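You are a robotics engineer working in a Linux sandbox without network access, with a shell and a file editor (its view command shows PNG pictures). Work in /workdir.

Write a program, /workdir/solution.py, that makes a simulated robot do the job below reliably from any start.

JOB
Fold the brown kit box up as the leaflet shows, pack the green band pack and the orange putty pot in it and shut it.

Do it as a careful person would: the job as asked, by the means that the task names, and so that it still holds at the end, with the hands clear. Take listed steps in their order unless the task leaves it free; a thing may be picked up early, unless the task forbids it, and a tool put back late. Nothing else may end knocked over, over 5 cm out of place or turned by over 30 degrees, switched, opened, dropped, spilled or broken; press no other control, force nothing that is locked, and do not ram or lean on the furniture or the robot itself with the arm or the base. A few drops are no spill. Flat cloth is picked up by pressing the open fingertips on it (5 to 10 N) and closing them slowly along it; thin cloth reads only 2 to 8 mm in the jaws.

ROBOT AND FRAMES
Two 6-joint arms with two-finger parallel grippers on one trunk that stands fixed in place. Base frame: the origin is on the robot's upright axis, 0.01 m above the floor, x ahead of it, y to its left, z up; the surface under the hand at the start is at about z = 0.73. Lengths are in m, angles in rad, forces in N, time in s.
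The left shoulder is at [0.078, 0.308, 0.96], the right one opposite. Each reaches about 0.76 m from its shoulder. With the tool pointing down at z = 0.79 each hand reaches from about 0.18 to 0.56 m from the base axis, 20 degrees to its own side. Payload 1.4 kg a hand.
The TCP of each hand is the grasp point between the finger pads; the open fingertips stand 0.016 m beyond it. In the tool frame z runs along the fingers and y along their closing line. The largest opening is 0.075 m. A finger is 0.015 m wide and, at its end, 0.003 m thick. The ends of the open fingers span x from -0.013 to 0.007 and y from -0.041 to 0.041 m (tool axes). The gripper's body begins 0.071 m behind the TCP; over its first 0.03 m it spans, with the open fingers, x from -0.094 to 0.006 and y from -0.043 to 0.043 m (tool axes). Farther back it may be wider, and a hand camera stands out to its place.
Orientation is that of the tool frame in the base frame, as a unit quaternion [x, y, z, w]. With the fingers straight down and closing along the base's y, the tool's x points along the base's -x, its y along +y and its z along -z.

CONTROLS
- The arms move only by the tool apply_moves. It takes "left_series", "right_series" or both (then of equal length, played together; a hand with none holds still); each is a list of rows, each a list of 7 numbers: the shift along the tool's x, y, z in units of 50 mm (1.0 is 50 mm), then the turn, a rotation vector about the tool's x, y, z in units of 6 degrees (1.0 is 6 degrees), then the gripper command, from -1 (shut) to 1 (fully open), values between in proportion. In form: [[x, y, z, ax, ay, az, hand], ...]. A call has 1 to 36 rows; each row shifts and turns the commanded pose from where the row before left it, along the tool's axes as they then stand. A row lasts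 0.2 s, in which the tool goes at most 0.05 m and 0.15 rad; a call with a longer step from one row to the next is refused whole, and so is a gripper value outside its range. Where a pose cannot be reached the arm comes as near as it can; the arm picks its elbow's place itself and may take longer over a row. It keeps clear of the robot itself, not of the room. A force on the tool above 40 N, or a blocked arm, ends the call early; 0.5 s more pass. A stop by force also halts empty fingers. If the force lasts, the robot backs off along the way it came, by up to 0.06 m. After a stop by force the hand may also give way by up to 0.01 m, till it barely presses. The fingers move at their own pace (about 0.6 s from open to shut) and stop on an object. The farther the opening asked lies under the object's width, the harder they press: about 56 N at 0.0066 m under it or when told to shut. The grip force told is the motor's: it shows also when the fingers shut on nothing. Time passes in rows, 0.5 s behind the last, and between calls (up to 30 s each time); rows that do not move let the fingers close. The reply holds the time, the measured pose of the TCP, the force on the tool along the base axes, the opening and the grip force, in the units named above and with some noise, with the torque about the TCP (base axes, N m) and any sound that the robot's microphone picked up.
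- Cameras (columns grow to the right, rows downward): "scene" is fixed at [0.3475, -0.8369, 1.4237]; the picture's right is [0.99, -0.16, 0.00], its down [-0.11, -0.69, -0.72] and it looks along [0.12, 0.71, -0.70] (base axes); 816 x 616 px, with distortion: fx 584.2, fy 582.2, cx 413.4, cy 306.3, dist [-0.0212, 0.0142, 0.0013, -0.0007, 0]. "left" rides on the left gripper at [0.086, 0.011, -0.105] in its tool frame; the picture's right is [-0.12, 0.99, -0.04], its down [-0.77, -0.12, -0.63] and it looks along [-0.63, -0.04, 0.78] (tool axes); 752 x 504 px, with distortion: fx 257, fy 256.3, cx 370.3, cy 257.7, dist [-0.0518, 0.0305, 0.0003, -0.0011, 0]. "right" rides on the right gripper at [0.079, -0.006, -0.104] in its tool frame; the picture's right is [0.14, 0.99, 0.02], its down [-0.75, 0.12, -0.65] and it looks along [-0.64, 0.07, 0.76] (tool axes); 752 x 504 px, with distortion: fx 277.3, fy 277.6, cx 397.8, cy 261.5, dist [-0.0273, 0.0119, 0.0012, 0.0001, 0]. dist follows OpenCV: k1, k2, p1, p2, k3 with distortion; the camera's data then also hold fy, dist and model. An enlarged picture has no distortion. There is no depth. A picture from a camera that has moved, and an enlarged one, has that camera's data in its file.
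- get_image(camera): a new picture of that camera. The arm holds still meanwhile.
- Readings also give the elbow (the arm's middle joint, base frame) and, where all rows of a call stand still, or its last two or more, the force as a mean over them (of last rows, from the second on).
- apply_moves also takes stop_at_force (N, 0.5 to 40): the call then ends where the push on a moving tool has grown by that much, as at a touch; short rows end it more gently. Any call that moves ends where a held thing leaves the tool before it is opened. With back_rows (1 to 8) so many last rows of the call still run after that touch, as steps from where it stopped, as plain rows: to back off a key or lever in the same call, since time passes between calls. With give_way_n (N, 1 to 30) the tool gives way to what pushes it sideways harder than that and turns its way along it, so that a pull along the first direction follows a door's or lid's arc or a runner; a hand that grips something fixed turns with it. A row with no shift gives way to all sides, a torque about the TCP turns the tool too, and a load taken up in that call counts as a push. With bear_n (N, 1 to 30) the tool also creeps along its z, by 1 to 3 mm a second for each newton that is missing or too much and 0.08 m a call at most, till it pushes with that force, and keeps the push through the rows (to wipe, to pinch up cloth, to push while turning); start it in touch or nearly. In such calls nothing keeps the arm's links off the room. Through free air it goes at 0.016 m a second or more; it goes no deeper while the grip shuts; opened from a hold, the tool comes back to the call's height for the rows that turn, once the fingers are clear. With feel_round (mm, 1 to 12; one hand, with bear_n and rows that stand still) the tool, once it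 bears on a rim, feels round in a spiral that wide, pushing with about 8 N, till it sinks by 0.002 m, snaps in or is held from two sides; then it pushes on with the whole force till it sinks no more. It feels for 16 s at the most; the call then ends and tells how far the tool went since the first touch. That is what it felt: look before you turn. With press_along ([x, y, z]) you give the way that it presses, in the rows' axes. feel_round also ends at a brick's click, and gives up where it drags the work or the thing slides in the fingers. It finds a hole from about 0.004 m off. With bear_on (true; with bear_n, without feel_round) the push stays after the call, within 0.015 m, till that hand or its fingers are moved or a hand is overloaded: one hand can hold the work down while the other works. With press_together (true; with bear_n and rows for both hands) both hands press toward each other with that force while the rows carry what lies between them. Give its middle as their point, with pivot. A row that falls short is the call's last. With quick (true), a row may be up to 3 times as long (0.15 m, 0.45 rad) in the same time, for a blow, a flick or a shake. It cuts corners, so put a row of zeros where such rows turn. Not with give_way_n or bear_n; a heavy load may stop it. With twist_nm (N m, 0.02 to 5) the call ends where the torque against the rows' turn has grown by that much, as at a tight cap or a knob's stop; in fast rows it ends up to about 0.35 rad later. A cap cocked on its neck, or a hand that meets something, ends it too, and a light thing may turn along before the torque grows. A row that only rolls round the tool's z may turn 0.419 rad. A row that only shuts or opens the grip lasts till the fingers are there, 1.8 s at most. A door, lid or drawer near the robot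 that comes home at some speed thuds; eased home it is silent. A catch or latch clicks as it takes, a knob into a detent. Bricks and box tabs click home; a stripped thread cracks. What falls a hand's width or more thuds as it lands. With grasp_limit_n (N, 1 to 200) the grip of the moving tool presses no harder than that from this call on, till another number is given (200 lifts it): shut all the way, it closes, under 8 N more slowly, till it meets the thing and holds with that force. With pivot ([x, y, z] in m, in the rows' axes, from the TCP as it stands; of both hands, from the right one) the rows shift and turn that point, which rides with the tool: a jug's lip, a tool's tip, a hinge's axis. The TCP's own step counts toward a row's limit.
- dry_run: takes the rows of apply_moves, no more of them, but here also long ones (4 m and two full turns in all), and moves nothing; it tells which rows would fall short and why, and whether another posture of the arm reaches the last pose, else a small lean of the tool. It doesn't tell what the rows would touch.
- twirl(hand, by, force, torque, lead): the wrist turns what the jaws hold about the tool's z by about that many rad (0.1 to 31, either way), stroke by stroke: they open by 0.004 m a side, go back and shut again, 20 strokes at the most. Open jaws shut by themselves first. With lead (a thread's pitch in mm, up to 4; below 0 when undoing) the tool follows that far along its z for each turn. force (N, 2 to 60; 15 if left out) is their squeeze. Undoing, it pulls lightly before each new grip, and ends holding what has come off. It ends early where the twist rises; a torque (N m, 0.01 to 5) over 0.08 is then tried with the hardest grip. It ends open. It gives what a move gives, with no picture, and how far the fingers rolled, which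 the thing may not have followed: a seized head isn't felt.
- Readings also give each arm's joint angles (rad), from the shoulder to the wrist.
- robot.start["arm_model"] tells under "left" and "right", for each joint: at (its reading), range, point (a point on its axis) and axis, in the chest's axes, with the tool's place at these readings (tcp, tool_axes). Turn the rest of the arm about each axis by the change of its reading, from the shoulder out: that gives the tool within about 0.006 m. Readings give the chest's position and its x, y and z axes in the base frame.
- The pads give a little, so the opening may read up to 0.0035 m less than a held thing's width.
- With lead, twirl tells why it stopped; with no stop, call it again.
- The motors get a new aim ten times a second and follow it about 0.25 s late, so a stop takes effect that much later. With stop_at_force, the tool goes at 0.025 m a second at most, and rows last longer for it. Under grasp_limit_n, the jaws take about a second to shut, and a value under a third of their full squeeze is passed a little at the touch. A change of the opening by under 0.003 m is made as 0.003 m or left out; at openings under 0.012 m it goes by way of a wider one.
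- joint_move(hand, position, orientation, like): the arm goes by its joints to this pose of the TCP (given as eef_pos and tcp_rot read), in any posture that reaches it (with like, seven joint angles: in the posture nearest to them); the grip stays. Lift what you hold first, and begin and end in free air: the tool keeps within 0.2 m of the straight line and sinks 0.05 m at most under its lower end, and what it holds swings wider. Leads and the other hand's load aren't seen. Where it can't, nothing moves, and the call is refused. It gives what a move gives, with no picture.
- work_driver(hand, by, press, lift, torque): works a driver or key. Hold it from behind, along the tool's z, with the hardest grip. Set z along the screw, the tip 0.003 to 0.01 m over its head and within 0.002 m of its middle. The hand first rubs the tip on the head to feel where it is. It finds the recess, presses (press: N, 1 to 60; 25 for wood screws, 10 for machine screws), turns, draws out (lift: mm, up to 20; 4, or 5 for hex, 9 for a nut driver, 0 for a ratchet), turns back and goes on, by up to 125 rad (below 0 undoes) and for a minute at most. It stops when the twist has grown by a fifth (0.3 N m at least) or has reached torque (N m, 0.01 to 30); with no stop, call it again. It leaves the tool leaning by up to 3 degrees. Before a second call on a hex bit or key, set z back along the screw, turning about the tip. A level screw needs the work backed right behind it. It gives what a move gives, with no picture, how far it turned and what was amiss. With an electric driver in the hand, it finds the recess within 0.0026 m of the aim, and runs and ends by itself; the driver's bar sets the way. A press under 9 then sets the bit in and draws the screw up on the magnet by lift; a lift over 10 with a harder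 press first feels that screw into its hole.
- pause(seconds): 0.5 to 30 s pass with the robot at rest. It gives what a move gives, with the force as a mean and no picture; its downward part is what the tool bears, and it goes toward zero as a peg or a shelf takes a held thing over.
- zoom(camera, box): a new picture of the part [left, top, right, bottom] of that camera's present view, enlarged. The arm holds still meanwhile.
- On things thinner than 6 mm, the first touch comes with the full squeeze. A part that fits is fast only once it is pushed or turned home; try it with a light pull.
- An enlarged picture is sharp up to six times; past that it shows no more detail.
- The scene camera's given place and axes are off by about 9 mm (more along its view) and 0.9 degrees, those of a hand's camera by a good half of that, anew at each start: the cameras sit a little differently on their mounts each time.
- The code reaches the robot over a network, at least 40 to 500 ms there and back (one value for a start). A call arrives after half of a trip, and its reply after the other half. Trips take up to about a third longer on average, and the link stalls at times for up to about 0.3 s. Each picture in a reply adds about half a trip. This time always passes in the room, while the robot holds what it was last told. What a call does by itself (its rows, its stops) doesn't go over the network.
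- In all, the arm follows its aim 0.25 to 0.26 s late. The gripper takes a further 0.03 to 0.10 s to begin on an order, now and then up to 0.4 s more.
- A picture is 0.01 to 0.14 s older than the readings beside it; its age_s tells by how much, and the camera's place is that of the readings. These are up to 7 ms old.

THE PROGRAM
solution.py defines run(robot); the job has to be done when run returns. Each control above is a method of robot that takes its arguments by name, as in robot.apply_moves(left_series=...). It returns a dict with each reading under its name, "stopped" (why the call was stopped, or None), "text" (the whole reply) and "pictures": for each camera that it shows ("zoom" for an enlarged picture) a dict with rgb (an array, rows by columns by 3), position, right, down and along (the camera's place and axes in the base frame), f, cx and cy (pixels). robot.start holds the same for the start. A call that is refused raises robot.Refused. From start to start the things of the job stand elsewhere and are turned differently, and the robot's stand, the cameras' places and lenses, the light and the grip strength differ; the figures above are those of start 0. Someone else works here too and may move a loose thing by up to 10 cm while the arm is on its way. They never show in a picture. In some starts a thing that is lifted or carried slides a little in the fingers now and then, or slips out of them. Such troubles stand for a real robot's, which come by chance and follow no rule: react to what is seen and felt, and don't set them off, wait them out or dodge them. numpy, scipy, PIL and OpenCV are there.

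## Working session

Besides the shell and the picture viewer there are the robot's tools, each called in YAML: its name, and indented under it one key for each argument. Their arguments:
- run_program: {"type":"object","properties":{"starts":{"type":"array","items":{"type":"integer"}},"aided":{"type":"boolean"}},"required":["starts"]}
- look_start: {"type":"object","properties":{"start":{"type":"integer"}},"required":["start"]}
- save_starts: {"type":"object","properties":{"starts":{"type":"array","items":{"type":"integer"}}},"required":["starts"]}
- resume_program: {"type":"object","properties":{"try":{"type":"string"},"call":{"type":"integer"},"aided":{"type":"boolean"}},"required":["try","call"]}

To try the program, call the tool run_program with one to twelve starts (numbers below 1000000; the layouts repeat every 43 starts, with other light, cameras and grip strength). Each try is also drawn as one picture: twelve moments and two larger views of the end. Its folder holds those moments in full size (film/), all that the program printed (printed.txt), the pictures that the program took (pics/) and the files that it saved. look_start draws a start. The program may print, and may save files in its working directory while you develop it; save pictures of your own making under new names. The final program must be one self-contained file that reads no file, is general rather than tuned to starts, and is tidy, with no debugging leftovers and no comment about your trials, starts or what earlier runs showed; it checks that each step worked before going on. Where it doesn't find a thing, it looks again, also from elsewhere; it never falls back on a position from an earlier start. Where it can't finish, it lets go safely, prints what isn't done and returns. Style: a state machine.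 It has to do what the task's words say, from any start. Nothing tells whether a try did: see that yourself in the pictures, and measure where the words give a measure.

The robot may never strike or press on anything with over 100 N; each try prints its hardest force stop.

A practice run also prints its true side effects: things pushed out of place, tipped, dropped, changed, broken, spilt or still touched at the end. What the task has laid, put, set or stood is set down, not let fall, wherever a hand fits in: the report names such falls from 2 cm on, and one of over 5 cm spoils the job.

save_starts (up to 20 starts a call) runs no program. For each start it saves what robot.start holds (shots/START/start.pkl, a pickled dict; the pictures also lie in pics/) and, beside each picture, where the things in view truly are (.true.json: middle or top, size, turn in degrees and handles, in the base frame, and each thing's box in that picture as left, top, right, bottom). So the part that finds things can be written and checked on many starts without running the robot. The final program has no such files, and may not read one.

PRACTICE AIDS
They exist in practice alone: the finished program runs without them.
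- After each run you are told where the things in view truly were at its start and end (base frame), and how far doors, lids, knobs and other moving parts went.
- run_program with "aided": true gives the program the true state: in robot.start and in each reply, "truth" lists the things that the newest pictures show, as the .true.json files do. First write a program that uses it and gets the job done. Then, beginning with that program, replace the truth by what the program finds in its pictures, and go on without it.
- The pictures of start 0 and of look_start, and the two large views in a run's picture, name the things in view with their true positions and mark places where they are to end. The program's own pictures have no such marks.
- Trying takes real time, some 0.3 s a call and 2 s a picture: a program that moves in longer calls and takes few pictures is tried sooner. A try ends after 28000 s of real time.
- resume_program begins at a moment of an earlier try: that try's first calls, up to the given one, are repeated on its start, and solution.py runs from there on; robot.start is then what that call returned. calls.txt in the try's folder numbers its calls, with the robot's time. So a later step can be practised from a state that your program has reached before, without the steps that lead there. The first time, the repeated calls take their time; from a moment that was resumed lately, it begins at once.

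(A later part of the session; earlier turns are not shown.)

```bash
cd /workdir && cat src/g_strokes.py 
```

```text
# ----------------------------------------------------------------------------
# Strokes: where a hand is, in the box's frame, at each angle of the panel that it folds
# ----------------------------------------------------------------------------

PLAY = 4 * MM
FINGER = 3 * MM
AJAR = 0.04
FRONT = ("front", "rim", "inner")
FRONT_EARS = ("near front ear", "far front ear")
ROLLED = {"front": 89, "rim": 57, "inner": 122, "near": 88, "far": 88, "near front ear": 90, "far front ear": 90}
COVER = ("back", "lid", "flap")
LID = ("lid",)


class Plan:
    """A way to use a hand: the panels that its fingers may touch, and distances of its own to be kept."""

    touching, spare = (), ()


class Hold(Plan):
    """Shut fingers that press flat card onto the table."""

    height, gap = HALF_CARD, SHUT

    def __init__(self, hand, force, folds, x, y, yaw, lean_x, lean_y):
        self.folds = folds
        rot = spin((-lean_y, lean_x, 0), 1) @ attitude(yaw)
        self.hand, self.force, self.spot, self.tip = hand, force, np.array([x, y, 0]), lowest_tip(rot)
        self.local = tip_pose(self.spot + self.height * Z, rot, self.tip)
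        self.cost = (5 + (lean_x ** 2 + lean_y ** 2) / 160) * MM

    def __repr__(self):
        return f"Hold {self.hand} {(self.spot[:2]*1000).round()} lean {np.degrees(-self.local[:2,2]).round()} x {self.local[:2,0]}"

    def hover(self, box):
        return shifted(box @ self.local, 0.03 * Z), SHUT

    def stands(self, box):
        yield box @ self.local, SHUT, (), pressing(self.hand, box @ self.local, -self.force * Z, self.tip)
        yield *self.hover(box), ()
        if self.folds:
            yield box @ self.local, SHUT, self.folds


class Peer(Plan):
    """An open hand that shows its camera a target from above."""

    def __init__(self, hand, target, turn, sway, height, back, lean, higher):
        way = unit((target - SHOULDER[hand]) * [1, 1, 0])
        bearing = np.degrees(np.arctan2(way[1], way[0]))
        rot = spin(way, sway) @ attitude(bearing + turn, bearing + 180, lean)
        self.hand, self.pose = hand, tip_pose(target - way * back + (height + higher) * Z, rot)
        self.cost = (abs(back) + higher) / 10 + abs(lean) * 0.1 * MM

    def __repr__(self):
        return "Peer"

    def stands(self, box):
        return [(self.pose, OPEN, ())]


class Stroke(Plan):
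    """The jaws stand across the hinge of a base panel; the outer finger is the one beyond it."""

    radius = 38 * MM
    pushes = 0.0
    berth, lift = 8 * MM, 0.04

    def __init__(self, stages, base, hand, flip, pitch, along):
        self.stages, self.base, self.hand, self.flip, self.along = stages, PANELS[base], hand, flip, along
        across = flip * self.base.outward
        self.upright = spin(self.base.outward, pitch) @ np.array([np.cross(Z, across), across, -Z]).T
        self.cost = pitch ** 2 / 130 * MM + abs(along) * 0.03
        self.text = f"{type(self).__name__} {hand} {base} at{along*1000:.0f} f{flip:.0f} p{pitch:.0f}"

    def __repr__(self):
        return self.text + f" g{(getattr(self,'gap',0) or 0)*1000:.0f}"

    def attitude(self, lean):
        return spin(self.base.axis, lean) @ self.upright

    def outer_tip(self, gap):
        return lowest_tip(self.upright, self.flip * gap / 2)

    def inner_tip(self, gap):
        return self.outer_tip(-gap)

    def command(self, box, angle, force):
        """The pose and opening under which the working finger pushes with this force."""
        point, rot, gap, way = self.station(angle)
        pose = box @ tip_pose(point + way * [1, 1, 0] * PLAY * min(force, 1), rot, self.tip(gap))
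        return pressing(self.hand, pose, box[:3, :3] @ way * force, self.tip(gap)), gap

    def clear(self, box, angle, back, up=0.0):
        """The pose and opening with the working finger drawn back from the card."""
        point, rot, gap, way = self.station(angle)
        return box @ tip_pose(point - unit(way * [1, 1, 0]) * back + up * Z, rot, self.tip(gap)), gap

    def stands(self, box):
        for angle, force in self.stages:
            yield *self.clear(box, angle, 0), self.angles(angle), self.command(box, angle, force)[0]
        for stand in (self.hover(box, 0), self.hover(box)):
            yield *stand, self.angles(self.stages[0][0])

    def hover(self, box, up=0.035):
        return self.clear(box, self.stages[0][0], self.berth, up)

    def progress(self, box, pose, gap, near):
        tip, angles = apply(inverse(box) @ pose, self.tip(gap)), near + np.arange(-40, 41)
        misses = [np.linalg.norm(point + way * [1, 1, 0] * PLAY - tip)
                  for point, _, _, way in map(self.station, angles)]
        return angles[np.argmin(misses)], min(misses)


class Push(Stroke):
    """The outer finger carries the edge of the last of some hinged panels up and over."""

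    def __init__(self, stages, hinges, keys, depth, hand, flip, pitch, along, gap, lean=-7):
        super().__init__(stages, hinges[-1], hand, flip, pitch, along)
        self.lean, self.gap, self.hinges, self.depth = lean, gap, hinges, depth
        self.pushes = stages[0][1]
        self.keys, self.tip = np.array(keys, float), self.outer_tip
        self.touching = hinges + tuple(name for name in PANELS if name.endswith("ear") and PANELS[name].parent in hinges)
        if hinges == LID:
            self.touching, self.berth, self.lift = COVER, 25 * MM, 0.1

    def angles(self, angle):
        return {name: np.interp(angle, self.keys.sum(1), key) for name, key in zip(self.hinges, self.keys.T)}

    def station(self, angle):
        pose, rot = panel_frame(self.hinges[-1], self.angles(angle)), self.attitude(self.lean)
        edge = apply(pose, self.base.spot(self.base.length, self.along, -HALF_CARD))
        depth = np.interp(angle, (60, 90), (min(self.depth, 14 * MM), 14 * MM))
        point = edge - depth * spin(self.base.axis, max(angle, 90 + self.lean)) @ self.base.outward
        return point, rot, self.gap, spin(self.base.axis, max(angle, 90 - angle / 3)) @ Z


class Prise(Push):
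    """The outer fingertip presses against the cut edge of flat card and lifts it by friction."""

    def station(self, angle):
        return *super().station(angle)[:3], spin(self.base.axis, 90 + max(angle - 16, -angle / 4)) @ Z


class Poke(Stroke):
    """The tips of shut fingers follow the outside of back wall, lid and flap; the keys' numbers stand for angles.

    A key is a panel, the tips' distances in mm from its hinge and off its outer face, the three
    angles, the hand's lean to the front and its force.
    """

    touching = COVER

    def __init__(self, keys, gap, hand, flip, pitch, along, sway):
        super().__init__([(number, key[-1]) for number, key in enumerate(keys)], "lid", hand, flip, pitch, along)
        self.keys, self.gap, self.sway = keys, gap, sway
        self.cost += abs(along) * 0.3 + sway ** 2 * 10 * MM
        self.text += f' s{sway:.1f}'

    def tip(self, gap):
        return TIP - self.flip * gap / 2 * Y

    def between(self, number, column):
        first = min(int(number), len(self.keys) - 2)
        a, b = (np.array(column(key), float) for key in self.keys[first:first + 2])
        return a + (b - a) * (number - first)

    def angles(self, number):
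        return dict(zip(COVER, self.between(number, lambda key: key[3])))

    def station(self, number):
        def spot(key):
            pose = panel_frame(key[0], self.angles(number))
            point = apply(pose, PANELS[key[0]].spot(key[1] * MM, 0, -key[2] * MM - HALF_CARD - FINGER))
            return point + self.along * X, pose[:3, 2]

        point, way = self.between(number, spot)
        lean = self.between(number, lambda key: key[4])
        return point, self.attitude(lean) @ spin(Y, self.sway * (abs(lean) - 30)), self.gap, way

    def hover(self, box, up=0.035):
        return self.clear(box, 0, 0, up)

    def leg(self, first, last):
        """The stages from one key to another."""
        return [(number, self.between(number, lambda key: key[5])) for number in np.arange(first, last + 0.1, 0.25)]


class Tuck(Stroke):
    """The straight edge of the outer finger takes an ear round; it starts low, to spare the side."""

    radius = 42 * MM

    def __init__(self, stages, ear, side_angle, hand, pitch, lean, turn):
        self.name, self.ear, self.side = ear, PANELS[ear], PANELS[ear].parent
        flip = PANELS[self.side].axis @ self.ear.outward
        super().__init__(stages, self.side, hand, flip, flip * pitch, 0.0)
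        self.touching, self.tip, self.side_angle = (ear, self.side), self.outer_tip, side_angle
        self.lean, self.turned = lean, spin(Z, -flip * turn) @ self.upright
        self.cost += abs(turn) * 0.2 * MM + (lean + 9) * MM
        self.text += f" t{turn:.0f} l{lean:.0f}"

    def angles(self, angle):
        rest = self.side_angle
        return {self.side: np.interp(angle, (0, 15, 60, 100), (rest, 86, 84, rest)), self.name: angle}

    def station(self, angle):
        pose = panel_frame(self.name, self.angles(angle))
        way, outward = pose[:3, 2], pose[:3, :3] @ self.ear.outward
        rot = spin(self.base.axis, np.interp(angle, (110, 155), (self.lean, 6))) @ self.turned
        height = np.interp(angle, (20, 60, 125, 155), (20 * MM, 28 * MM, 18 * MM, 14 * MM))
        length = (0.048 - height) / -rot[2, 2]
        edge = np.array([(0.007, self.flip * back * (FINGER + 0.2 * up), TIP[2] - up)
                         for up in (length, 0) for back in (0, 1)])
        edge = (edge - self.tip(0)) @ rot.T
        spot = apply(pose, self.ear.spot(self.radius, 0, -HALF_CARD) + 20 * MM * self.base.outward)
        point = np.linalg.solve([way, outward, Z], [way @ spot - (edge @ way).max(),
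                                                    outward @ (spot - edge[0]), height])
        return point, rot, AJAR, way

    def hover(self, box, up=0.06):
        overhang = min(up, 0.035) / np.tan(np.radians(self.side_angle))
        return self.clear(box, self.stages[0][0], 11 * MM + overhang, up)


class Roll(Push):
    """The inner finger takes the inner wall over and down while the outer one backs the front wall."""

    def __init__(self, stages, keys, hand, flip, pitch, along, lean):
        super().__init__(stages, FRONT, keys, None, hand, flip, pitch, along, None, lean)
        self.tip, self.touching = self.inner_tip, FRONT + FRONT_EARS

    def station(self, angle):
        pose = panel_frame("inner", self.angles(angle))
        lean = self.lean * np.interp(angle, (90, 150, 180, 235, 268), (0.5, 1, 1, 0.45, 0))
        across = spin(self.base.axis, lean) @ Y
        point = apply(pose, self.base.spot(np.interp(angle, (215, 250), (39 * MM, 30 * MM)), self.along, -HALF_CARD))
        point = point + across * np.interp(angle - lean, (150, 200), (FINGER, 0))
        wall = PANELS["front"].hinge[1] + HALF_CARD + np.interp(angle, (90, 150, 200, 250), (50 * MM, 25 * MM, 14 * MM, 3 * MM))
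        way = spin(self.base.axis, np.interp(angle, (90, 130, 150, 200, 270), (90, 150, 180, 180, 240))) @ Z
        return point, self.attitude(lean), np.clip((wall - point[1]) / across[1], 13 * MM, OPEN), way


class Clasp(Stroke):
    """The jaws pinch the rolled wall together."""

    def __init__(self, hand, flip, pitch, along):
        super().__init__((), "inner", hand, flip, pitch, along)
        self.touching, self.pitch = FRONT + FRONT_EARS, pitch

    def pose(self, box, up=0.0):
        return box @ tip_pose((self.along, 78 * MM, 32 * MM + up), self.attitude(-1))

    def stands(self, box):
        return [(self.pose(box, up), 0.02, ROLLED) for up in (0, 0.04)]


class Chock(Hold):
    """Shut fingers stand on the floor against the foot of the inner wall."""

    def __init__(self, hand, force, x, *attitude):
        super().__init__(hand, force, (), x, 0.06, *attitude)
        fingers = apply(self.local, hand_parts(SHUT)[:2])
        self.slack = 73.5 * MM - fingers[:, :4, 1].max()
        self.cost = self.cost / 3 + 3 * max(fingers[..., 1].max() - fingers[:, :4, 1].max(), 0)

    def stands(self, box):
        return [(shifted(pose, -5 * MM * box[:3, 1]), gap, ROLLED, *commands) for pose, gap, _, *commands in super().stands(box)]


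class Press(Hold):
    """The flat ends of shut fingers press on the ridge of the rolled wall."""

    height = 57.5 * MM

    def __init__(self, hand, force, x, *attitude):
        super().__init__(hand, force, (), x, 0.075, *attitude)
        rot = self.local[:3, :3]
        self.touching, self.tip, self.local = FRONT + FRONT_EARS, TIP, tip_pose(self.spot + self.height * Z, rot)
        breadth = np.abs(rot[1, :2]) @ (11 * MM, 2 * FINGER)
        self.cost = self.cost / 2 + 4 * (12.6 * MM - breadth) + 0.1 * max(abs(rot[1, 2]) - 0.3, 0)


class Grip(Stroke):
    """The jaws hold a wall upright by its faces."""

    def __init__(self, wall, hand, flip, pitch, along):
        super().__init__((), wall, hand, flip, pitch, along)
        self.touching = (wall,)

    def pose(self, box, out=0.0, up=0.0):
        return box @ tip_pose(self.base.spot(out, self.along, 26 * MM + up), self.upright)

    def hover(self, box, up=0.045):
        return self.pose(box, 6 * MM, up), AJAR

    def stands(self, box):
        return [(*self.hover(box, up), ()) for up in (0, 0.045)]


class Clamp(Stroke):
    """The jaws hold the box by the top of its finished front wall, leaning away from the lid."""

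    touching = FRONT + FRONT_EARS
    force, tip, gap = 3, TIP, 0.032

    def __init__(self, folds, hand, flip, pitch, along, lean):
        super().__init__((), "front", hand, flip, pitch, along)
        self.folds, self.spot = folds, np.array([along, 78 * MM, 42 * MM])
        self.local = tip_pose(self.spot, self.attitude(-lean))
        self.cost += lean * 0.3 * MM
        self.text += f" l{lean:.0f}"

    def hover(self, box):
        return shifted(box @ self.local, 0.04 * Z), self.gap

    def stands(self, box):
        return [(box @ self.local, self.gap, self.folds), (*self.hover(box), ())]


class Carry:
    """The jaws take an item by its sides and set it down level in one half of the box."""

    touching = ()

    def __init__(self, item, hand, half, flip, about, turn, pitch, roll, x, y, twist):
        self.item, self.hand, self.half = item, hand, half
        rot = spin(Z, flip + turn) @ spin(X, roll) @ spin(Y, pitch) @ DOWN
        self.wide, self.slack = min(item.size[1] + 22 * MM, OPEN), item.size[1] + 10 * MM
        low = rot @ (lowest_tip(rot, -np.sign(rot[2, 1]) * self.wide / 2) - TIP)
        self.local = tip_pose(-low[2] * Z + rot[:, 2] * [1, 1, 0] * 9 * MM, rot, TIP - 4 * MM * X * (1 - abs(rot[2, 0])))
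        self.local[2, 3] = -(rot @ TIP + low)[2]
        self.place = frame(spin(Z, about + twist), (half * x, y, HALF_CARD))
        self.cost = (pitch ** 2 / 130 + roll ** 2 / 8) * MM
        self.text = f"Carry {hand} {item.name} h{half} t{flip+turn:.0f} p{pitch:.0f} r{roll:.0f} {x*1000:.0f},{y*1000:.0f} {about+twist:.0f}"

    def __repr__(self):
        return self.text

    def taking(self, up):
        return shifted(self.item.pose @ self.local, up * Z)

    def setting(self, box, up):
        return shifted(box @ self.place @ self.local, up * Z)

    def stands(self, box):
        for up in (3 * MM, 0.07):
            yield self.taking(up), self.wide, ()
            yield self.setting(box, up), self.slack, ()
```

```bash
cd /workdir && cat src/h_skills.py
```

```text
# ----------------------------------------------------------------------------
# Handling card
# ----------------------------------------------------------------------------

PITCH = (-38, 38)
SIGNS = (1, -1)
PRISE_FORCE = 9.0
ELASTIC = 11.5
ROLLING = [(74, 40, 15), (84, 48, 20), (88, 50, 42), (88, 45, 82), (90, 55, 125)]


def off_line(stroke, hold):
    """The cost of the turning moment that a stroke's first push has about the holding fingers."""
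    return abs((hold.spot - stroke.base.spot(0, stroke.along)) @ stroke.base.axis) * 0.025 * stroke.pushes


class Hands(Rig):
    """The ways in which the robot handles the box."""

    keep = 0.64

    def families(self, kind, given, choices, bounds, boxes=None):
        """The families of plans of a kind: one for each combination of the choices."""
        boxes = [self.belief.box] if boxes is None else boxes

        @functools.lru_cache
        def spaces(hand, touching):
            return [self.space(hand, touching, True, box) for box in boxes]

        def stands(plan):
            return ((space, *stand) for space in spaces(plan.hand, plan.touching) for stand in plan.stands(space.box))

        return [(functools.partial(kind, *given, *choice), bounds, stands) for choice in itertools.product(*choices)]

    def holds(self, area, force, folds):
        """The ways to hold the box down within an area, given in mm, among them the present hold."""
        area, found = np.array(area) * MM, []
        for hand in HANDS:
            way = area.mean(1) - apply(inverse(self.belief.box), SHOULDER[hand])[:2]
            bearing = np.degrees(np.arctan2(way[1], way[0]))
            lean = -unit(way) * np.interp(np.linalg.norm(way), (0.42, 0.65), (0, 30))
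            bounds = [*area, (bearing - 120, bearing + 120), *((mid - 35, mid + 35) for mid in lean)]
            found += self.families(Hold, (hand, force, folds), [], bounds)
        if self.hold and (np.abs(self.hold.spot[:2] - area.mean(1)) < np.ptp(area, axis=1) / 2 + MM).all():
            self.hold.cost, self.hold.force, self.hold.folds = 0, force, folds
            found += self.families(lambda: self.hold, (), [], [])
        return found

    def home_in(self, hand, place):
        """Brings a hand to a place that is given relative to the box, and looks till it is there."""
        for _ in range(3):
            pose, gap = place(self.belief.box)
            self.travel(hand, pose, gap)
            self.look(hand)
            if np.linalg.norm(apply(place(self.belief.box)[0], TIP) - apply(pose, TIP)) < 6 * MM:
                return
        raise Trouble("the hand does not find its place over the box")

    def take_places(self, strokes, area, force, folds=()):
        """Chooses a stroke, holds the box down for it and brings the other hand over its start."""
        stroke, hold = roomiest(strokes, self.holds(area, force, folds), off_line)
        if hold is not self.hold:
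            self.lift_off()
            self.hold_down(hold)
        self.home_in(stroke.hand, stroke.hover)
        return stroke

    def hold_down(self, hold):
        hand = hold.hand
        self.park(OTHER[hand])
        self.home_in(hand, hold.hover)
        self.land(hand, self.belief.box @ hold.local)
        self.felt_height(hand, hold.tip, hold.height)
        self.hold, hold.pose = hold, self.belief.box @ hold.local
        self.move(hand, [self.brace(0 * Z)], 0.01)
        self.where(hand)
        self.belief.loosen_box(3 * MM, 1)

    def brace(self, push):
        """The holding hand's command against a push that is given in the box's frame."""
        hold = self.hold
        force = -0.7 * self.belief.box[:3, :3] @ (push * [1, 1, 0]) - hold.force * Z
        return pressing(hold.hand, hold.pose, force, hold.tip)

    def lift_off(self):
        if self.hold:
            hand, gap, self.hold = self.hold.hand, self.hold.gap, None
            self.move(hand, [self.pose(hand), gap, gap, shifted(self.pose(hand), 0.04 * Z)], 0.015)
            self.belief.loosen_box(4 * MM, 1.5)

    def lower(self, stroke):
        """Brings the fingers down beside the card."""
        hand, box = stroke.hand, self.belief.box
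        trim = self.settle(hand, stroke.hover(box)[0])
        self.move(hand, [shifted(stroke.hover(box, up)[0], trim) for up in (0.03, 0)], 0.015, stop_at_force=GUARD)
        if self.lag(hand)[2] > 6 * MM:
            raise Trouble("the fingers came down on the card")

    def work(self, stroke, stages, step=0.012):
        """Runs a stroke through these angles and forces, with the holding hand bracing against it."""
        box, rows = self.belief.box, []
        for angle, force in stages:
            rows.append({stroke.hand: stroke.command(box, angle, force),
                         self.hold.hand: self.brace(stroke.station(angle)[3] * force)})
        self.move_together(rows, step)

    def drive(self, stroke, angle, goal, force):
        """Takes a stroke on to the goal, pushing harder as long as the finger falls behind."""
        hand, most = stroke.hand, 2.5 * force + 1
        for _ in range(int((goal - angle) / 6) + 6):
            aim = min(angle + 16, goal)
            self.work(stroke, [((angle + aim) / 2, force), (aim, force)])
            angle, miss = stroke.progress(self.belief.box, self.pose(hand), self.gap(hand), aim)
            log('drive', round(aim), round(angle), round(force, 1), round(miss * 1000))
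            ang(self,hand)
            if angle > goal - 3 or miss > 0.4 * stroke.radius:
                break
            force = np.clip(force + 150 * stroke.radius * np.radians(aim - angle), 0, most)
        return angle, force

    def ease_off(self, stroke, angle, force, rest):
        """Lets the crease set, follows the card back to where it rests, and lifts the hand."""
        self.call("pause", seconds=4)
        self.where(stroke.hand)
        ang(self,stroke.hand)
        self.work(stroke, [(angle + (rest - angle) * share, min(force, 3) * (1 - share))
                           for share in np.linspace(0.1, 1, 7)], 0.02)
        self.move(stroke.hand, [stroke.clear(self.belief.box, rest, 10 * MM, up) for up in (0, stroke.lift)], 0.02)
        self.belief.loosen_box(4 * MM, 2)

    def rests(self, peaks):
        """Where creases come to rest after being folded to these angles."""
        return {name: max(angle - ELASTIC, 0) * self.keep for name, angle in peaks.items()}

    def pushes(self, kind, stages, hinges, keys, depth=0.0):
        panel = PANELS[hinges[-1]]
        edge = [(p - panel.hinge) @ panel.axis for p in panel.outline
                if (p - panel.hinge) @ panel.outward > panel.length - MM]
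        along = (-0.015, 0.015) if hinges == FRONT else (min(edge) + 18 * MM, max(edge) - 18 * MM)
        return self.families(kind, (stages, hinges, keys, depth), [HANDS, SIGNS], [PITCH, along, (0.055 if hinges == LID else AJAR, OPEN)])

    def prise(self, hinges, keys, spots, force=PRISE_FORCE, peak=42):
        stages = [(angle, force) for angle in np.linspace(0, peak, 7)]
        stroke = self.take_places(self.pushes(Prise, stages[::6], hinges, keys), spots, 18 if hinges == LID else 24)
        hand, belief = stroke.hand, self.belief
        self.land(hand, stroke.hover(belief.box, 0)[0])
        tip = stroke.tip(stroke.gap)
        self.felt_height(hand, tip, -HALF_CARD)
        rows, inward = [], -stroke.base.outward
        for back, push in ((7 * MM, 0), (-PLAY, 3), (-PLAY, force + 1)):
            pose = stroke.clear(belief.box, 0, back)[0]
            rows.append({hand: pressing(hand, pose, belief.box[:3, :3] @ (push * inward - 3.5 * Z), tip),
                         OTHER[hand]: self.brace(push * inward)})
        self.move_together(rows, 0.01)
        self.where(hand)
        self.expected = stroke.angles(peak * 0.36)
        self.work(stroke, stages[1:], 0.025)
        self.ease_off(stroke, *stages[-1], peak * 0.36)
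        self.look(hand)

    def push(self, hinges, keys, spots, peak, force=7.5):
        belief = self.belief
        start = sum(belief.angles[name] for name in hinges)
        panel = PANELS[hinges[-1]]
        depth = apply(panel_frame(hinges[-1], belief.angles), panel.spot(panel.length))[2] - 2 * MM
        stages = [(start, force), (max(start, 90), 4), (peak, 4)]
        stroke = self.take_places(self.pushes(Push, stages, hinges, keys, depth), spots, 24)
        self.lower(stroke)
        self.expected = self.rests(stroke.angles(peak))
        if start < 60:
            self.work(stroke, [(angle, np.interp(angle, (25, 60), (force, force * 0.6)))
                               for angle in np.linspace(start, 60, 8)])
        self.where(stroke.hand)
        ang(self,stroke.hand)
        angle, force = self.drive(stroke, max(start, 60), peak, force * 0.45)
        self.ease_off(stroke, angle, force, sum(self.rests(stroke.angles(angle)).values()))
        self.look(stroke.hand)
        return angle

    def tuck(self, ear, spots, peak):
        belief, side = self.belief, PANELS[ear].parent
        start = belief.angles[ear]
        stages = [(start, 1), (max(start, 45), 2), (95, 1.5), (peak, 1.5)]
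        strokes = self.families(Tuck, (stages, ear, belief.angles[side]), [HANDS], [(-30, 25), (-9, -2), (-20, 30)])
        stroke = self.take_places(strokes, spots, 18)
        self.lower(stroke)
        self.expected = self.rests({ear: peak})
        if start < 50:
            self.work(stroke, [(angle, 1.5) for angle in np.linspace(start, 50, 8)], 0.012)
        self.where(stroke.hand)
        ang(self,stroke.hand)
        angle, force = self.drive(stroke, max(start, 50), peak, 1.2)
        self.ease_off(stroke, angle, force, self.rests({ear: angle})[ear])
        belief.expect(side, belief.angles[side], 4)
        self.look(stroke.hand)
        return angle

    def roll(self, spots):
        """Rolls the inner wall over the ears, and keeps it there till its tabs have clicked."""
        belief = self.belief
        clasp, chock = roomiest(
            self.families(Clasp, ("left",), [SIGNS], [(-20, 20), (-0.025, 0.025)]),
            self.families(Chock, ("right", 15), [], [(-0.065, 0.065), (-180, 180), (-35, 35), (-45, -10)]))
        now = [belief.angles[name] for name in FRONT]
        start = sum(now)
        keys = [now] + [key for key in ROLLING if sum(key) > start + 10]
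        given = [(start, 1), (150, 3), (185, 3), (270, 0)], keys, clasp.hand, clasp.flip, clasp.pitch, clasp.along
        stroke = self.take_places(self.families(Roll, given, [], [(-16, -8)]), spots, 18)
        self.lower(stroke)
        before = belief.angles
        try:
            self.roll_over(stroke, start, clasp)
            self.clinch(clasp, chock)
        except Trouble:
            for name in ROLLED:
                belief.expect(name, before[name], 4)
            self.expected = {name: ROLLED[name] * 0.85 for name in FRONT}
            raise

    def roll_over(self, stroke, start, clasp):
        """Takes the inner wall down between the sides, harder at each go, and pinches it to the front wall."""
        belief, hand, box = self.belief, stroke.hand, self.belief.box
        self.work(stroke, [(angle, np.interp(angle, (start, 150), (1, 3))) for angle in np.linspace(start, 150, 9)])
        self.where(hand)
        ang(self,hand)
        for most in (14, 18, 22, 25):
            angle, force = 150, 4
            while angle < 240 and force < most:
                aim = angle + 12
                self.work(stroke, [(aim, force)], 0.008)
                angle, miss = stroke.progress(box, shifted(self.pose(hand), 0.35 * MM * force * Z), self.gap(hand), aim)
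                log('drive', aim, angle, round(force, 1), round(miss * 1000))
                force = max(force + 0.3 * (aim - angle - 3), 1)
            ang(self, hand)
            if angle >= 240:
                break
            self.work(stroke, [(angle, 3), (170, 1), (155, 0), (155, 0)], 0.008)
            self.where(hand)
            ang(self,hand)
        for name, value in ROLLED.items():
            belief.expect(name, value, 2)
        self.move_together([{hand: (clasp.pose(box), 0.012), OTHER[hand]: self.brace(0 * Z)}], 0.008, grasp_limit_n=16)
        self.move(hand, [SHUT, SHUT])
        self.where(hand)
        ang(self,hand)
        self.clinch(clasp, chock)

    def bear_down(self, hand, pose, forces):
        self.move(hand, [pressing(hand, shifted(pose, -0.2 * MM * force * Z), -force * Z) for force in forces], 0.008)

    def clinch(self, clasp, chock):
        """One hand keeps the foot of the inner wall in while the other presses the tabs into their slots."""
        belief, hand, other = self.belief, clasp.hand, chock.hand
        self.lift_off()
        self.home_in(other, chock.hover)
        self.land(other, belief.box @ chock.local)
        onward = belief.box[:3, 1]
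        seat = shifted(belief.box @ chock.local, (chock.slack + PLAY) * onward)
        seating = [pressing(other, seat, 3 * onward - down * Z, chock.tip) for down in (2, 2, chock.force)]
        self.move(other, seating, 0.006)
        self.move(hand, [0.03, 0.03, clasp.pose(belief.box, 0.055)], 0.02, grasp_limit_n=200)
        belief.loosen_box(4 * MM, 2)
        press, _ = roomiest(self.families(Press, (hand, 27), [], [(-0.05, 0.05), (-180, 180), (-30, 30), (-10, 35)]),
                            self.families(lambda: chock, (), [], []))
        self.home_in(hand, press.hover)
        pose = belief.box @ press.local
        pose = shifted(pose, self.settle(hand, shifted(pose, 9 * MM * Z)))
        self.heard = ""
        for _ in range(4):
            self.bear_down(hand, pose, (3, 12, 20, press.force))
            ang(self, hand)
            eased = self.pose(other)
            self.move(other, [eased, shifted(eased, 6 * MM * Z - 8 * MM * onward)], 0.005)
            if "click" in self.heard:
                break
            self.bear_down(hand, pose, (8,))
            self.move(other, seating, 0.006)
        self.move(hand, [pose, press.hover(belief.box)], 0.012)
        self.move(other, [shifted(chock.hover(belief.box)[0], -5 * MM * onward)], 0.012)
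        belief.loosen_box(5 * MM, 2)
        if "click" not in self.heard:
            raise Trouble("the tabs have not clicked")
        for name in ROLLED:
            belief.expect(name, 89.5, 0.5)
        self.look(hand)

    def pokes(self, keys, hand, gap=SHUT):
        return self.families(Poke, (keys, gap, hand), [SIGNS], [PITCH, (-0.03, 0.03), (-0.7, 0.7)])

    def follow(self, poke, first, last, step=0.015):
        self.move(poke.hand, [poke.command(self.belief.box, *stage) for stage in poke.leg(first, last)], step)

    def raise_back(self):
        """Swings the lid up from under its edge, slides down behind it and pushes the back wall upright."""
        belief = self.belief
        now = *_, flap = [belief.angles[name] for name in COVER]
        _, y, z = apply(panel_frame("lid", belief.angles), PANELS["flap"].hinge) / MM
        keys = [("floor", y - 32, -max(z - 18, 12), now, -28, 0), ("lid", 140, 17, now, -32, 1.5),
                ("lid", 134, 10, (4, 30, flap), -35, 1), ("lid", 131, 0, (14, 34, flap), -50, 0.6),
                ("lid", 131, 0, (19, 37, flap), -62, 0.4), ("lid", 30, 0, (22, 46, flap), -62, 0.5),
                ("lid", 8, 0, (55, 32, flap), -58, 1), ("back", 44, 0, (72, 28, flap), -50, 1.5),
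                ("back", 44, -4, (91, 28, flap), -35, 3), ("back", 50, 0, (55, 25, flap), -55, 0),
                ("floor", -200, -65, (45, 22, flap), -45, 0)]
        poke, clamp = roomiest(self.pokes(keys, "right"), self.families(
            Clamp, ({"back": 91, "lid": 29}, "left"), [SIGNS], [PITCH, (-0.05, 0.05), (0, 30)]))
        self.lift_off()
        self.home_in("left", clamp.hover)
        clamp.pose = shifted(belief.box @ clamp.local, self.settle("left", clamp.hover(belief.box)[0]))
        self.move("left", [clamp.pose, SHUT, SHUT], 0.012, grasp_limit_n=8)
        self.hold = clamp
        self.home_in("right", poke.hover)
        self.lower(poke)
        self.expected = {"back": 42, "lid": 22}
        self.follow(poke, 0, 5)
        fine(self,'right',*COVER)
        self.follow(poke, 5, 8)
        self.call("pause", seconds=4)
        fine(self,'right',*COVER)
        self.follow(poke, 8, 10)
        self.lift_off()
        belief.loosen_box(8 * MM, 3)
        self.look("left", "right")

    def shut_lid(self):
        """One hand brings the lid over and then backs the box; the other bends the flap in and presses the lid home."""
        belief = self.belief
        now = *_, flap = [belief.angles[name] for name in COVER]
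        over, bent, entered = (90, 65, flap), (90, 65, 115), (90, 77, 106)
        lean = min(sum(now[:2]) - 118, -36)
        back_keys = [("lid", 70, 25, now, lean, 0), ("lid", 70, 0, now, lean, 0.3),
                     ("lid", 70, 0, (86, max(now[1], 44), flap), -36, 0.6),
                     ("lid", 70, 0, over, -33, 0.8), ("lid", 70, 0, entered, -28, 2.5),
                     ("lid", 70, 0, (90, 91, 90), -20, 6), ("lid", 70, 60, (90, 90, 90), -20, 0)]
        front_keys = [("flap", 28, 15, over, 25, 0), ("flap", 28, 0, over, 25, 0.5), ("flap", 28, 0, bent, 30, 2),
                      ("flap", 23, 0, entered, 30, 2), ("flap", 15, 25, entered, 25, 0)]
        back, = roomiest(self.pokes(back_keys, "right", OPEN))
        front, = roomiest(self.pokes(front_keys, "left"))
        self.park("left")
        self.home_in("right", back.hover)
        self.follow(back, 0, 3)
        trim = 0 * Z
        for _ in range(3):
            for name, angle in zip(COVER, over):
                belief.expect(name, angle, 4)
            belief.loosen_box(6 * MM, 2)
            self.home_in("left", front.hover)
            short = sum(over[:2]) - belief.angles["back"] - belief.angles["lid"]
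            if abs(short) < 2:
                break
            trim = trim - np.radians(short) * 0.06 * Z
            self.move("right", [shifted(back.command(belief.box, 3, 0.8)[0], trim)], 0.01)

        def backing(number, push):
            pose, _ = back.command(belief.box, *back.leg(number, number)[0])
            return pressing("right", shifted(pose, trim), 0.7 * push * belief.box[:3, 1])

        for k in (0,1,2):
            self.move_together([{"left": front.command(belief.box, number, force), "right": backing(max(number + 1, 3), force)}
                                for number, force in front.leg(k, k+1)], 0.008)
            log((apply(inverse(belief.box)@self.pose('left'),TIP)-front.station(k+1)[0])*1000,(apply(inverse(belief.box)@self.pose('right'),back.tip(OPEN))-back.station(max(3,k+2))[0])*1000)
            fine(self,'left',*COVER)
        self.move_together([{"left": front.command(belief.box, 4, 0), "right": backing(4, 0)}], 0.008)
        fine(self,'left',*COVER)
        self.follow(back, 4, 5, 0.008)
        fine(self,'left',*COVER)
        self.follow(back, 5, 6, 0.01)
        belief.loosen_box(8 * MM, 3)
        for name, angle in zip(COVER, (60, 45, flap)):
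            belief.expect(name, angle, 5)
        self.expected = dict(zip(COVER, (85, 85, 86)))
        self.look("left", "right")

    def shift(self, walls, goal):
        """Slides the box to another place by one of its upright walls."""
        belief = self.belief
        self.lift_off()
        grip, = roomiest(self.families(Grip, (), [walls, HANDS, SIGNS], [PITCH, (-0.04, 0.04)], [belief.box, goal]))
        hand = grip.hand
        self.park(OTHER[hand])
        self.home_in(hand, grip.hover)
        box = belief.box
        self.move(hand, [grip.pose(box, 6 * MM, 0.04), grip.pose(box, 6 * MM), (grip.pose(box), SHUT), SHUT],
                  0.015, grasp_limit_n=30)
        self.where(hand)
        self.move(hand, [grip.pose(blend(box, goal, share), 0, 2 * MM) for share in np.linspace(0, 1, 6)]
                  + [grip.pose(goal), (grip.pose(goal, 6 * MM), AJAR), AJAR, grip.pose(goal, 6 * MM, 0.06)], 0.012)
        belief.expect_box(*goal[:2, 3], np.degrees(rotvec(goal[:3, :3])[2]), 6 * MM, 3)
        self.look(hand, "scene")

    def viewpoint(self, hand, target, turn, sway, height):
        peer, = roomiest(self.families(Peer, (hand, target, turn, sway, height), [], [(-0.05, 0.15), (5, 38), (0, 0.08)]))
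        return peer.pose

    def calibrate(self, hand):
        self.park(OTHER[hand])
        views = []
        for spot, turn, sway, height in (((0, 0, 0), 70, 15, 0.16), ((0.04, 0, 0), 0, 0, 0.19),
                                         ((0.06, 0.04, 0), -70, -15, 0.1)):
            self.travel(hand, self.viewpoint(hand, apply(self.belief.box, spot), turn, sway, height), OPEN)
            views.append(self.picture(hand))
        find_fingertips(self.belief, hand, views)
        for view in views:
            self.take_in([view], {})
        return views
```

```bash
cd /workdir && cat src/k_job.py; cat fake.py exp/fakehooks.py
```

```text
# ----------------------------------------------------------------------------
# The job, as a state machine
# ----------------------------------------------------------------------------

SIDES = ("near", "far")
HINGE = [(0,), (180,)]
RAISING = [(0, 0, 0), (5, 20, 15), (10, 42, 20), (30, 43, 20), (65, 44, 20), (90, 50, 22)]
LIFTED = 9
ON_FLOOR = (-65, 65), (-65, 65)
ON_LID = (-65, 65), (-230, -160)
ANYWHERE = (-76, 76), (-200, 170)

# Where the box should stand for a step (x, distance from the instruments, yaw), and a spot
# beside the card that must be free for a fingertip; lengths in mm.
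Place = collections.namedtuple("Place", "x distance yaw spot", defaults=[(0, 0)])
WALL_PLACE = Place(395, 250, 5, (0, 200))
LID_PLACE = Place(385, 175, 3, (0, -315))

# The angle at which a crease should rest, below which it is folded again, and below which it
# is of no use; the furthest that it can be folded; where the box is held; and where it stands.
Crease = collections.namedtuple("Crease", "rest good least furthest hold place")
CREASES = {
    "near": Crease(80, 72, 62, 165, ON_FLOOR, Place(405, 250, 8, (-153, 0))),
    "far": Crease(80, 72, 62, 165, ON_FLOOR, Place(385, 250, 5, (153, -30))),
    "far back ear": Crease(92, 87, 78, 160, ANYWHERE, WALL_PLACE),
    "near back ear": Crease(92, 87, 78, 160, ANYWHERE, WALL_PLACE),
    "far front ear": Crease(78, 68, 58, 155, ANYWHERE, WALL_PLACE),
    "near front ear": Crease(78, 68, 58, 155, ANYWHERE, WALL_PLACE),
    "far wing": Crease(97, 91, 84, 172, ON_LID, Place(370, 115, 0, (142, -230))),
    "near wing": Crease(97, 91, 84, 172, ON_LID, Place(395, 115, 6, (-142, -230))),
    "flap": Crease(66, 56, 45, 150, ON_LID, Place(390, 115, 4, (0, -343))),
}


class Defeat(Exception):
    """The job cannot be finished."""


class Job(Packer):
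    """Each state makes one step, or finds its part done, and gives the next state."""

    def __init__(self, robot):
        super().__init__(robot)
        self.tries = collections.Counter()
        self.cramped = False

    def run(self):
        state, upset = self.survey, False
        try:
            while state:
                try:
                    if upset:
                        self.recover()
                    upset = False
                    state = state()
                    checkpoint(self, state)
                except (Trouble, self.robot.Refused) as trouble:
                    log('TROUBLE', trouble)
                    self.cramped = isinstance(trouble, NoRoom)
                    upset = not self.cramped
                    self.count(state.__name__, 8, trouble)
        except Defeat as defeat:
            print("Not done: %s, and all that follows it (%s)." % (state.__doc__.lower().rstrip("."), defeat))
        self.withdraw()

    def count(self, what, most, complaint):
        """Counts a try at something, and gives the number of earlier ones."""
        self.tries[what] += 1
        if self.tries[what] > most:
            raise Defeat(complaint)
        return self.tries[what] - 1

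    def let_go(self):
        """Frees and lifts the working hand and then the holding one; a carried item is kept."""
        holding, self.hold = self.hold and self.hold.hand, None
        for hand in sorted(HANDS, key=lambda name: name == holding):
            gap = SHUT if self.carrying(hand) else min(self.gap(hand) + 0.015, OPEN)
            rise = self.table + 0.11 - apply(self.pose(hand), TIP)[2]
            if rise > 0:
                with contextlib.suppress(Trouble):
                    self.move(hand, [self.pose(hand), gap, gap, shifted(self.pose(hand), rise * Z)], 0.015)
        if not any(map(self.carrying, HANDS)):
            self.taken = None

    def withdraw(self):
        self.let_go()
        with contextlib.suppress(Trouble, self.robot.Refused):
            if self.taken:
                self.carry(self.taken.pose(0.05))
                self.set_down(self.taken.pose(0), self.taken.gap, 0.05)
            for hand in HANDS:
                self.park(hand)

    def recover(self):
        """After a step has gone wrong: gets clear and sees anew where the box is and how it is folded."""
        self.let_go()
        if self.map and not self.taken:
            self.belief.loosen_box(8 * MM, 3)
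            self.inspect(self.expected)

    def inspect(self, folds):
        """Looks at the box with each hand's camera in turn."""
        frames = panel_frames(self.belief.angles)
        target = np.mean([0 * Z] + [apply(frames[name], PANELS[name].hinge) for name in folds], 0) * [1, 1, 0]
        self.lift_off()
        turn = CHANCE.uniform(-25, 25)
        self.take_in([self.peer(hand, apply(self.belief.box, target), turn) for hand in HANDS], folds)

    def bring(self, place):
        """Slides the box to the best free place for a step, unless it stands well enough."""
        belief = self.belief
        now, wish = np.array([*belief.box[:2, 3], belief.yaw]), np.array(place[:3], float)
        wish += self.cramped * CHANCE.normal(0, (15, 10, 6))
        rim = np.vstack([a + (np.roll(a, 1, 0) - a) * share for a in outlines(belief.angles) for share in (0, 0.33, 0.67)])

        def pose(values):
            return frame(spin(Z, values[2]), (*values[:2], belief.box[2, 3]))

        def misfit(values):
            spot = apply(pose(values), [(*place.spot, 0)] * np.array(MM))
            depths = [6 * MM - self.map.clearance(apply(pose(values), rim)).min(),
                      -self.map.clearance(apply(pose((now + values) / 2), rim)).min() / 2,
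                      18 * MM - self.map.clearance(spot).min(), 14 * MM - self.map.support(spot).min(),
                      0.1 - self.map.support(pose(values)[:3, 3])]
            stand = values[0] / MM, self.map.before_fence(pose(values)[:3, 3]) / MM, values[2]
            return np.r_[(stand - wish) / (20, 20, 7), np.maximum(depths, 0) / (5 * MM)]

        ideal = np.array([wish[0] * MM, self.map.before_fence(wish[0] * MM * X) - wish[1] * MM, wish[2]])
        best = min((least_squares(misfit, ideal + offset, x_scale=(0.02, 0.02, 7), diff_step=0.01)
                    for offset in block((-0.02, 0.02), (-0.02, 0.02), (-8, 8))), key=lambda result: result.cost)
        log('bring', now * [1000, 1000, 1], best.x * [1000, 1000, 1], best.fun, round(misfit(now) @ misfit(now) / 2, 1))
        if self.cramped or misfit(now) @ misfit(now) / 2 > best.cost + 1.5:
            self.shift([side for side in SIDES if belief.angles[side] > 60], pose(best.x))
        self.cramped = False

    def wanting(self, names):
        """Those of these creases that have to be folded further."""
        return [name for name in names if self.belief.angles[name]
                < (CREASES[name].good if self.tries["fold", name] < 2 else CREASES[name].least)]

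    def crease(self, name):
        """Lifts a flat panel off the table, or folds it so far that it springs back to its rest."""
        crease, belief = CREASES[name], self.belief
        peak = min(ELASTIC + crease.rest / self.keep, crease.furthest)
        if belief.angles[name] < LIFTED and not name.endswith("ear"):
            earlier = self.count(("lift", name), 5, "the %s panel does not lift" % name)
            self.prise((name,), HINGE, crease.hold, (9 if name in SIDES else 8) + earlier)
            return
        self.count(("fold", name), 5, "the %s panel does not stay folded" % name)
        if name.endswith("ear"):
            reached = self.tuck(name, crease.hold, peak)
        else:
            reached = self.push((name,), HINGE, crease.hold, peak, 7.5 if name in SIDES else 6)
        if belief.doubt(name) > 4:
            self.inspect({name: crease.rest})
        if belief.angles[name] > 0.6 * crease.rest and reached > 90:
            self.keep = np.clip(belief.angles[name] / (reached - ELASTIC), 0.4, 0.8)

    def survey(self):
        """Finding the box."""
        belief = self.belief
        belief.mean[:3] = 0.4, -0.15, 0.737
        if locate_box(belief, [self.overview(), *map(self.picture, HANDS)], np.arange(0, 360, 4)) < 0.6:
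            for hand in HANDS:
                self.travel(hand, forward(hand, PARKED[hand] * CHANCE.uniform(0.3, 1, 6)), OPEN)
            raise Trouble("no flat box is to be seen")
        sides = apply(belief.box, np.vstack(outlines({})))[:, 1]
        self.obstacles = {"left": block((0, 1), (sides.max(), 1), (0, self.table + 0.125)),
                          "right": block((0.2, 1), (-1, sides.min()), (0, self.table + 0.07))}
        views = self.calibrate("right") + self.calibrate("left")
        self.park("left")
        views.append(self.overview())
        fit_box(belief, views[-1:])
        self.map = TableMap(belief, views)
        self.obstacles = dict(enumerate(self.map.pieces))
        for item in self.items:
            self.sight(item, views)
        return self.sides

    def sides(self):
        """Folding the sides up."""
        wanting = self.wanting(SIDES)
        if not wanting:
            return self.ears
        if len(wanting) == 1:
            self.bring(CREASES[wanting[0]].place)
        elif max(self.belief.angles[side] for side in SIDES) > LIFTED and not self.cramped:
            wanting.sort(key=self.belief.angles.get, reverse=True)
        elif (self.belief.box[0, 3] + 0.002 * self.belief.yaw < 0.43) == (self.tries["sides"] % 2 == 0):
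            wanting.reverse()
        self.cramped = False
        self.crease(wanting[0])
        return self.sides

    def fold_all(self, names, this, following):
        wanting = self.wanting(names)
        if wanting:
            self.bring(CREASES[wanting[0]].place)
            self.crease(wanting[0])
        return this if wanting else following

    def ears(self):
        """Turning the ears in."""
        return self.fold_all([name for name in CREASES if name.endswith("ear")], self.ears, self.front)

    def front(self):
        """Rolling the front wall over till its tabs click."""
        angles = [self.belief.angles[name] for name in FRONT]
        if sum(angles) > 255:
            return self.wings
        self.bring(WALL_PLACE)
        if apply(panel_frame("inner", self.belief.angles), PANELS["inner"].spot(PANELS["inner"].length))[2] < 9 * MM:
            earlier = self.count(("lift", FRONT), 6, "the front wall does not lift")
            self.prise(FRONT, RAISING, ((-65, 65), (-65, 0)), 8 + earlier / 2, 70)
        elif angles[0] < 25:
            self.count(("fold", FRONT), 4, "the front wall does not stay up")
            self.push(FRONT, RAISING, ((-65, 65), (-65, 0)), 140, 6)
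        else:
            self.count(("roll", FRONT), 4, "the tabs do not click")
            self.roll(((-65, 65), (-200, 0)))
        return self.front

    def wings(self):
        """Creasing the lid's wings and flap."""
        return self.fold_all(["far wing", "near wing", "flap"], self.wings, self.back)

    def back(self):
        """Raising the back wall and the lid."""
        if self.belief.angles["back"] > 22:
            return self.pack
        self.bring(LID_PLACE)
        if self.belief.angles["lid"] + self.belief.angles["back"] < 10:
            earlier = self.count(("lift", LID), 5, "the lid does not lift")
            self.prise(LID, HINGE, ((-45, 45), (20, 50)), 7 + earlier / 2, 40 + 2 * earlier)
        else:
            self.count(("fold", LID), 4, "the back wall does not stay up")
            self.raise_back()
        return self.back

    def pack(self):
        """Packing the band pack and the putty pot."""
        loose = [item for item in self.items if not item.packed]
        if not loose:
            return self.shut
        if self.taken:
            self.put()
            return self.pack
        self.count("take", 12, "the %s cannot be taken" % loose[0].name)
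        for item in loose:
            self.seek(item)
            with contextlib.suppress(NoRoom):
                self.take(item)
                return self.pack
        self.drag(loose[0])
        return self.pack

    def shut(self):
        """Shutting the lid."""
        if self.belief.angles["back"] + self.belief.angles["lid"] > 175:
            return None
        for item in self.items:
            self.obstacles.pop(item.name, None)
        self.count("shut", 4, "the lid does not stay shut")
        self.bring(LID_PLACE._replace(spot=(0, 0)))
        self.shut_lid()
        return self.shut


def run(robot):
    Job(robot).run()
"""offline kinematic stand-in: python3 fake.py starts... (uses solution.py); no physics, no vision"""
import os;os.environ["OMP_NUM_THREADS"]=os.environ["OPENBLAS_NUM_THREADS"]="1"
import sys,pickle,glob,json,os,time
import numpy as np
from scipy.spatial.transform import Rotation as Ro
def load(s):
    os.makedirs(f'/workdir/tmp/fake{s}',exist_ok=True);os.chdir(f'/workdir/tmp/fake{s}')
    G={'__name__':'sol'};exec(compile(open('/workdir/solution.py').read(),'/workdir/solution.py','exec'),G)
    st=pickle.load(open(f'/workdir/shots/{s}/start.pkl','rb'));T={}
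    for f in glob.glob(f'/workdir/shots/{s}/pics/*.true.json'):
        d=json.load(open(f))
        for t in (d if isinstance(d,list) else d.get('things',d)): T[t['name']]=t
    st['truth']=list(T.values())
    class R:
        start=st;Refused=ValueError
        def __init__(s): s.r={k:v for k,v in st.items() if k!='truth'};s.r['text']='';s.r['stopped']=None;s.r['pictures']=dict(st['pictures'],zoom=st['pictures']['scene'])
        def apply_moves(s,**a):
            s.r=dict(s.r)
            for h in('left','right'):
                rows=a.get(h+'_series',[])
                for row in rows:
                    assert np.linalg.norm(row[:3])<=1.001 and np.linalg.norm(row[3:6])*6<=8.6,row
                    q=Ro.from_quat(s.r[h+'_tcp_rot']);s.r[h+'_eef_pos']=s.r[h+'_eef_pos']+q.apply(row[:3])*.05
                    s.r[h+'_tcp_rot']=(q*Ro.from_rotvec(np.radians(row[3:6])*6)).as_quat();s.r[h+'_finger_gap']=(row[6]+1)/2*.075
                    if (lambda q,st:st<-.004 or (q<G['JOINT_LOW']-.02).any() or (q>G['JOINT_HIGH']+.02).any())(*G['solve_joints'](h,G['frame'](Ro.from_quat(s.r[h+'_tcp_rot']).as_matrix(),s.r[h+'_eef_pos']))): G['log']('FAKE SHORT',h,G['solve_joints'](h,G['frame'](Ro.from_quat(s.r[h+'_tcp_rot']).as_matrix(),s.r[h+'_eef_pos'])))
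                if rows: n=len(rows)
            s.r['time_s']=round(s.r['time_s']+n*.2+1,1);return s.r
        def get_image(s,**a): return s.r
        zoom=pause=get_image
    G['fit_box']=lambda b,v,*a,**k:[(100,100)]*len(v);G['find_fingertips']=lambda *a:True;G['save']=lambda *a:0
    Rig=G['Rig'];Rig.picture=lambda s,n:s.scene
    Rig.land=lambda s,h,p,*a,**k:s.move(h,[p]);Rig.felt_height=lambda *a:0
    G['FAKE']=True;G['START']=s
    if os.path.exists('/workdir/exp/fakehooks.py'): exec(compile(open('/workdir/exp/fakehooks.py').read(),'/workdir/exp/fakehooks.py','exec'),G)
    return G,R()
def one(s):
    G,r=load(s);t=time.time();G['run'](r);G['_log'].close()
    L=open('log.txt').read().split('\n')
    rooms=[l.split()[2:4] for l in L if ' roomiest ' in l]
    out=f"{s} cpu{time.time()-t:.0f} t{r.r['time_s']:.0f} n{G['_N'][0]} short{sum('FAKE SHORT' in l for l in L)} shifts{sum('Grip' in l for l in L)} "+' '.join(f'{float(x):.0f}' for x,c in rooms)
    if any('Traceback' in l for l in L): out+='\n   '+' > '.join(l.split(', ')[-1][3:]+':'+l.split(', ')[-2][5:] for l in L if l.startswith('  File'))+' '+[l for l in L if l.strip()][-1]
    return out+"".join("\n   "+' '.join(l.split())[:190] for l,m in zip(L,L[1:]) if " roomiest -" in l and float(l.split()[2])<-3 or 'TROUBLE' in l and 'no room' not in l)
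if __name__=='__main__':
    from multiprocessing import Pool
    for o in Pool(2).imap(one,[int(a) for a in sys.argv[1:]] or range(20)): print(o,flush=True)
import glob
_gap=Rig.gap
Rig.gap=lambda s,h:max(_gap(s,h),.002,getattr(s,'_w',{}).get(h,0))
def _take_in(s,views,folds):
    for n,a in folds.items(): s.belief.expect(n,90 if folds.get('lid')==85 else a,1)
    for n in HINGES: s.belief.expect(n,s.belief.angles[n],1)
    s.expected={}
Rig.take_in=_take_in;fine=ang=lambda *a:0
def _survey(s):
    T=_truth(s.robot.start);g=restore(s.robot,sorted(glob.glob(f'/workdir/runs/0[7-9][1-9]_start{START}/ck0[012]*'))[0][14:]);s.belief=g.belief
    s.map=TableMap(g.belief,g.views) if hasattr(g,'views') else g.map;s.obstacles=dict(enumerate(s.map.pieces))
    for it in s.items: t=T[it.name];it.pose=frame(spin(Z,t['yaw']),(*t['centre'][:2],s.table+.01));s.sight(it,[])
    for h in HANDS: s.park(h)
    return s.sides
_survey.__doc__='s';Job.survey=_survey
def _sight(s,it,v): s.obstacles[it.name]=apply(it.pose,it.body);return True
Packer.sight=_sight;Packer.check_grip=lambda s:0
_tk=Packer.take;_sd=Packer.set_down;_dr=Packer.drag
def _take(s,it):
    s._w=dict.fromkeys(HANDS,it.size[1])
    try: _tk(s,it)
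    finally: s._w={s.taken.hand:it.size[1]} if s.taken else {}
def _set(s,*a): s._w={};_sd(s,*a)
def _drag(s,it):
    _dr(s,it);it.pose=shifted(it.pose,-.03*X)@frame(spin(Z,-25*np.sign(it.pose[0,0]*it.pose[1,0])))
Packer.take=_take;Packer.set_down=_set;Packer.drag=_drag
_bd=Hands.bear_down
def _b(s,*a): _bd(s,*a);s.heard='click'
Hands.bear_down=_b
```

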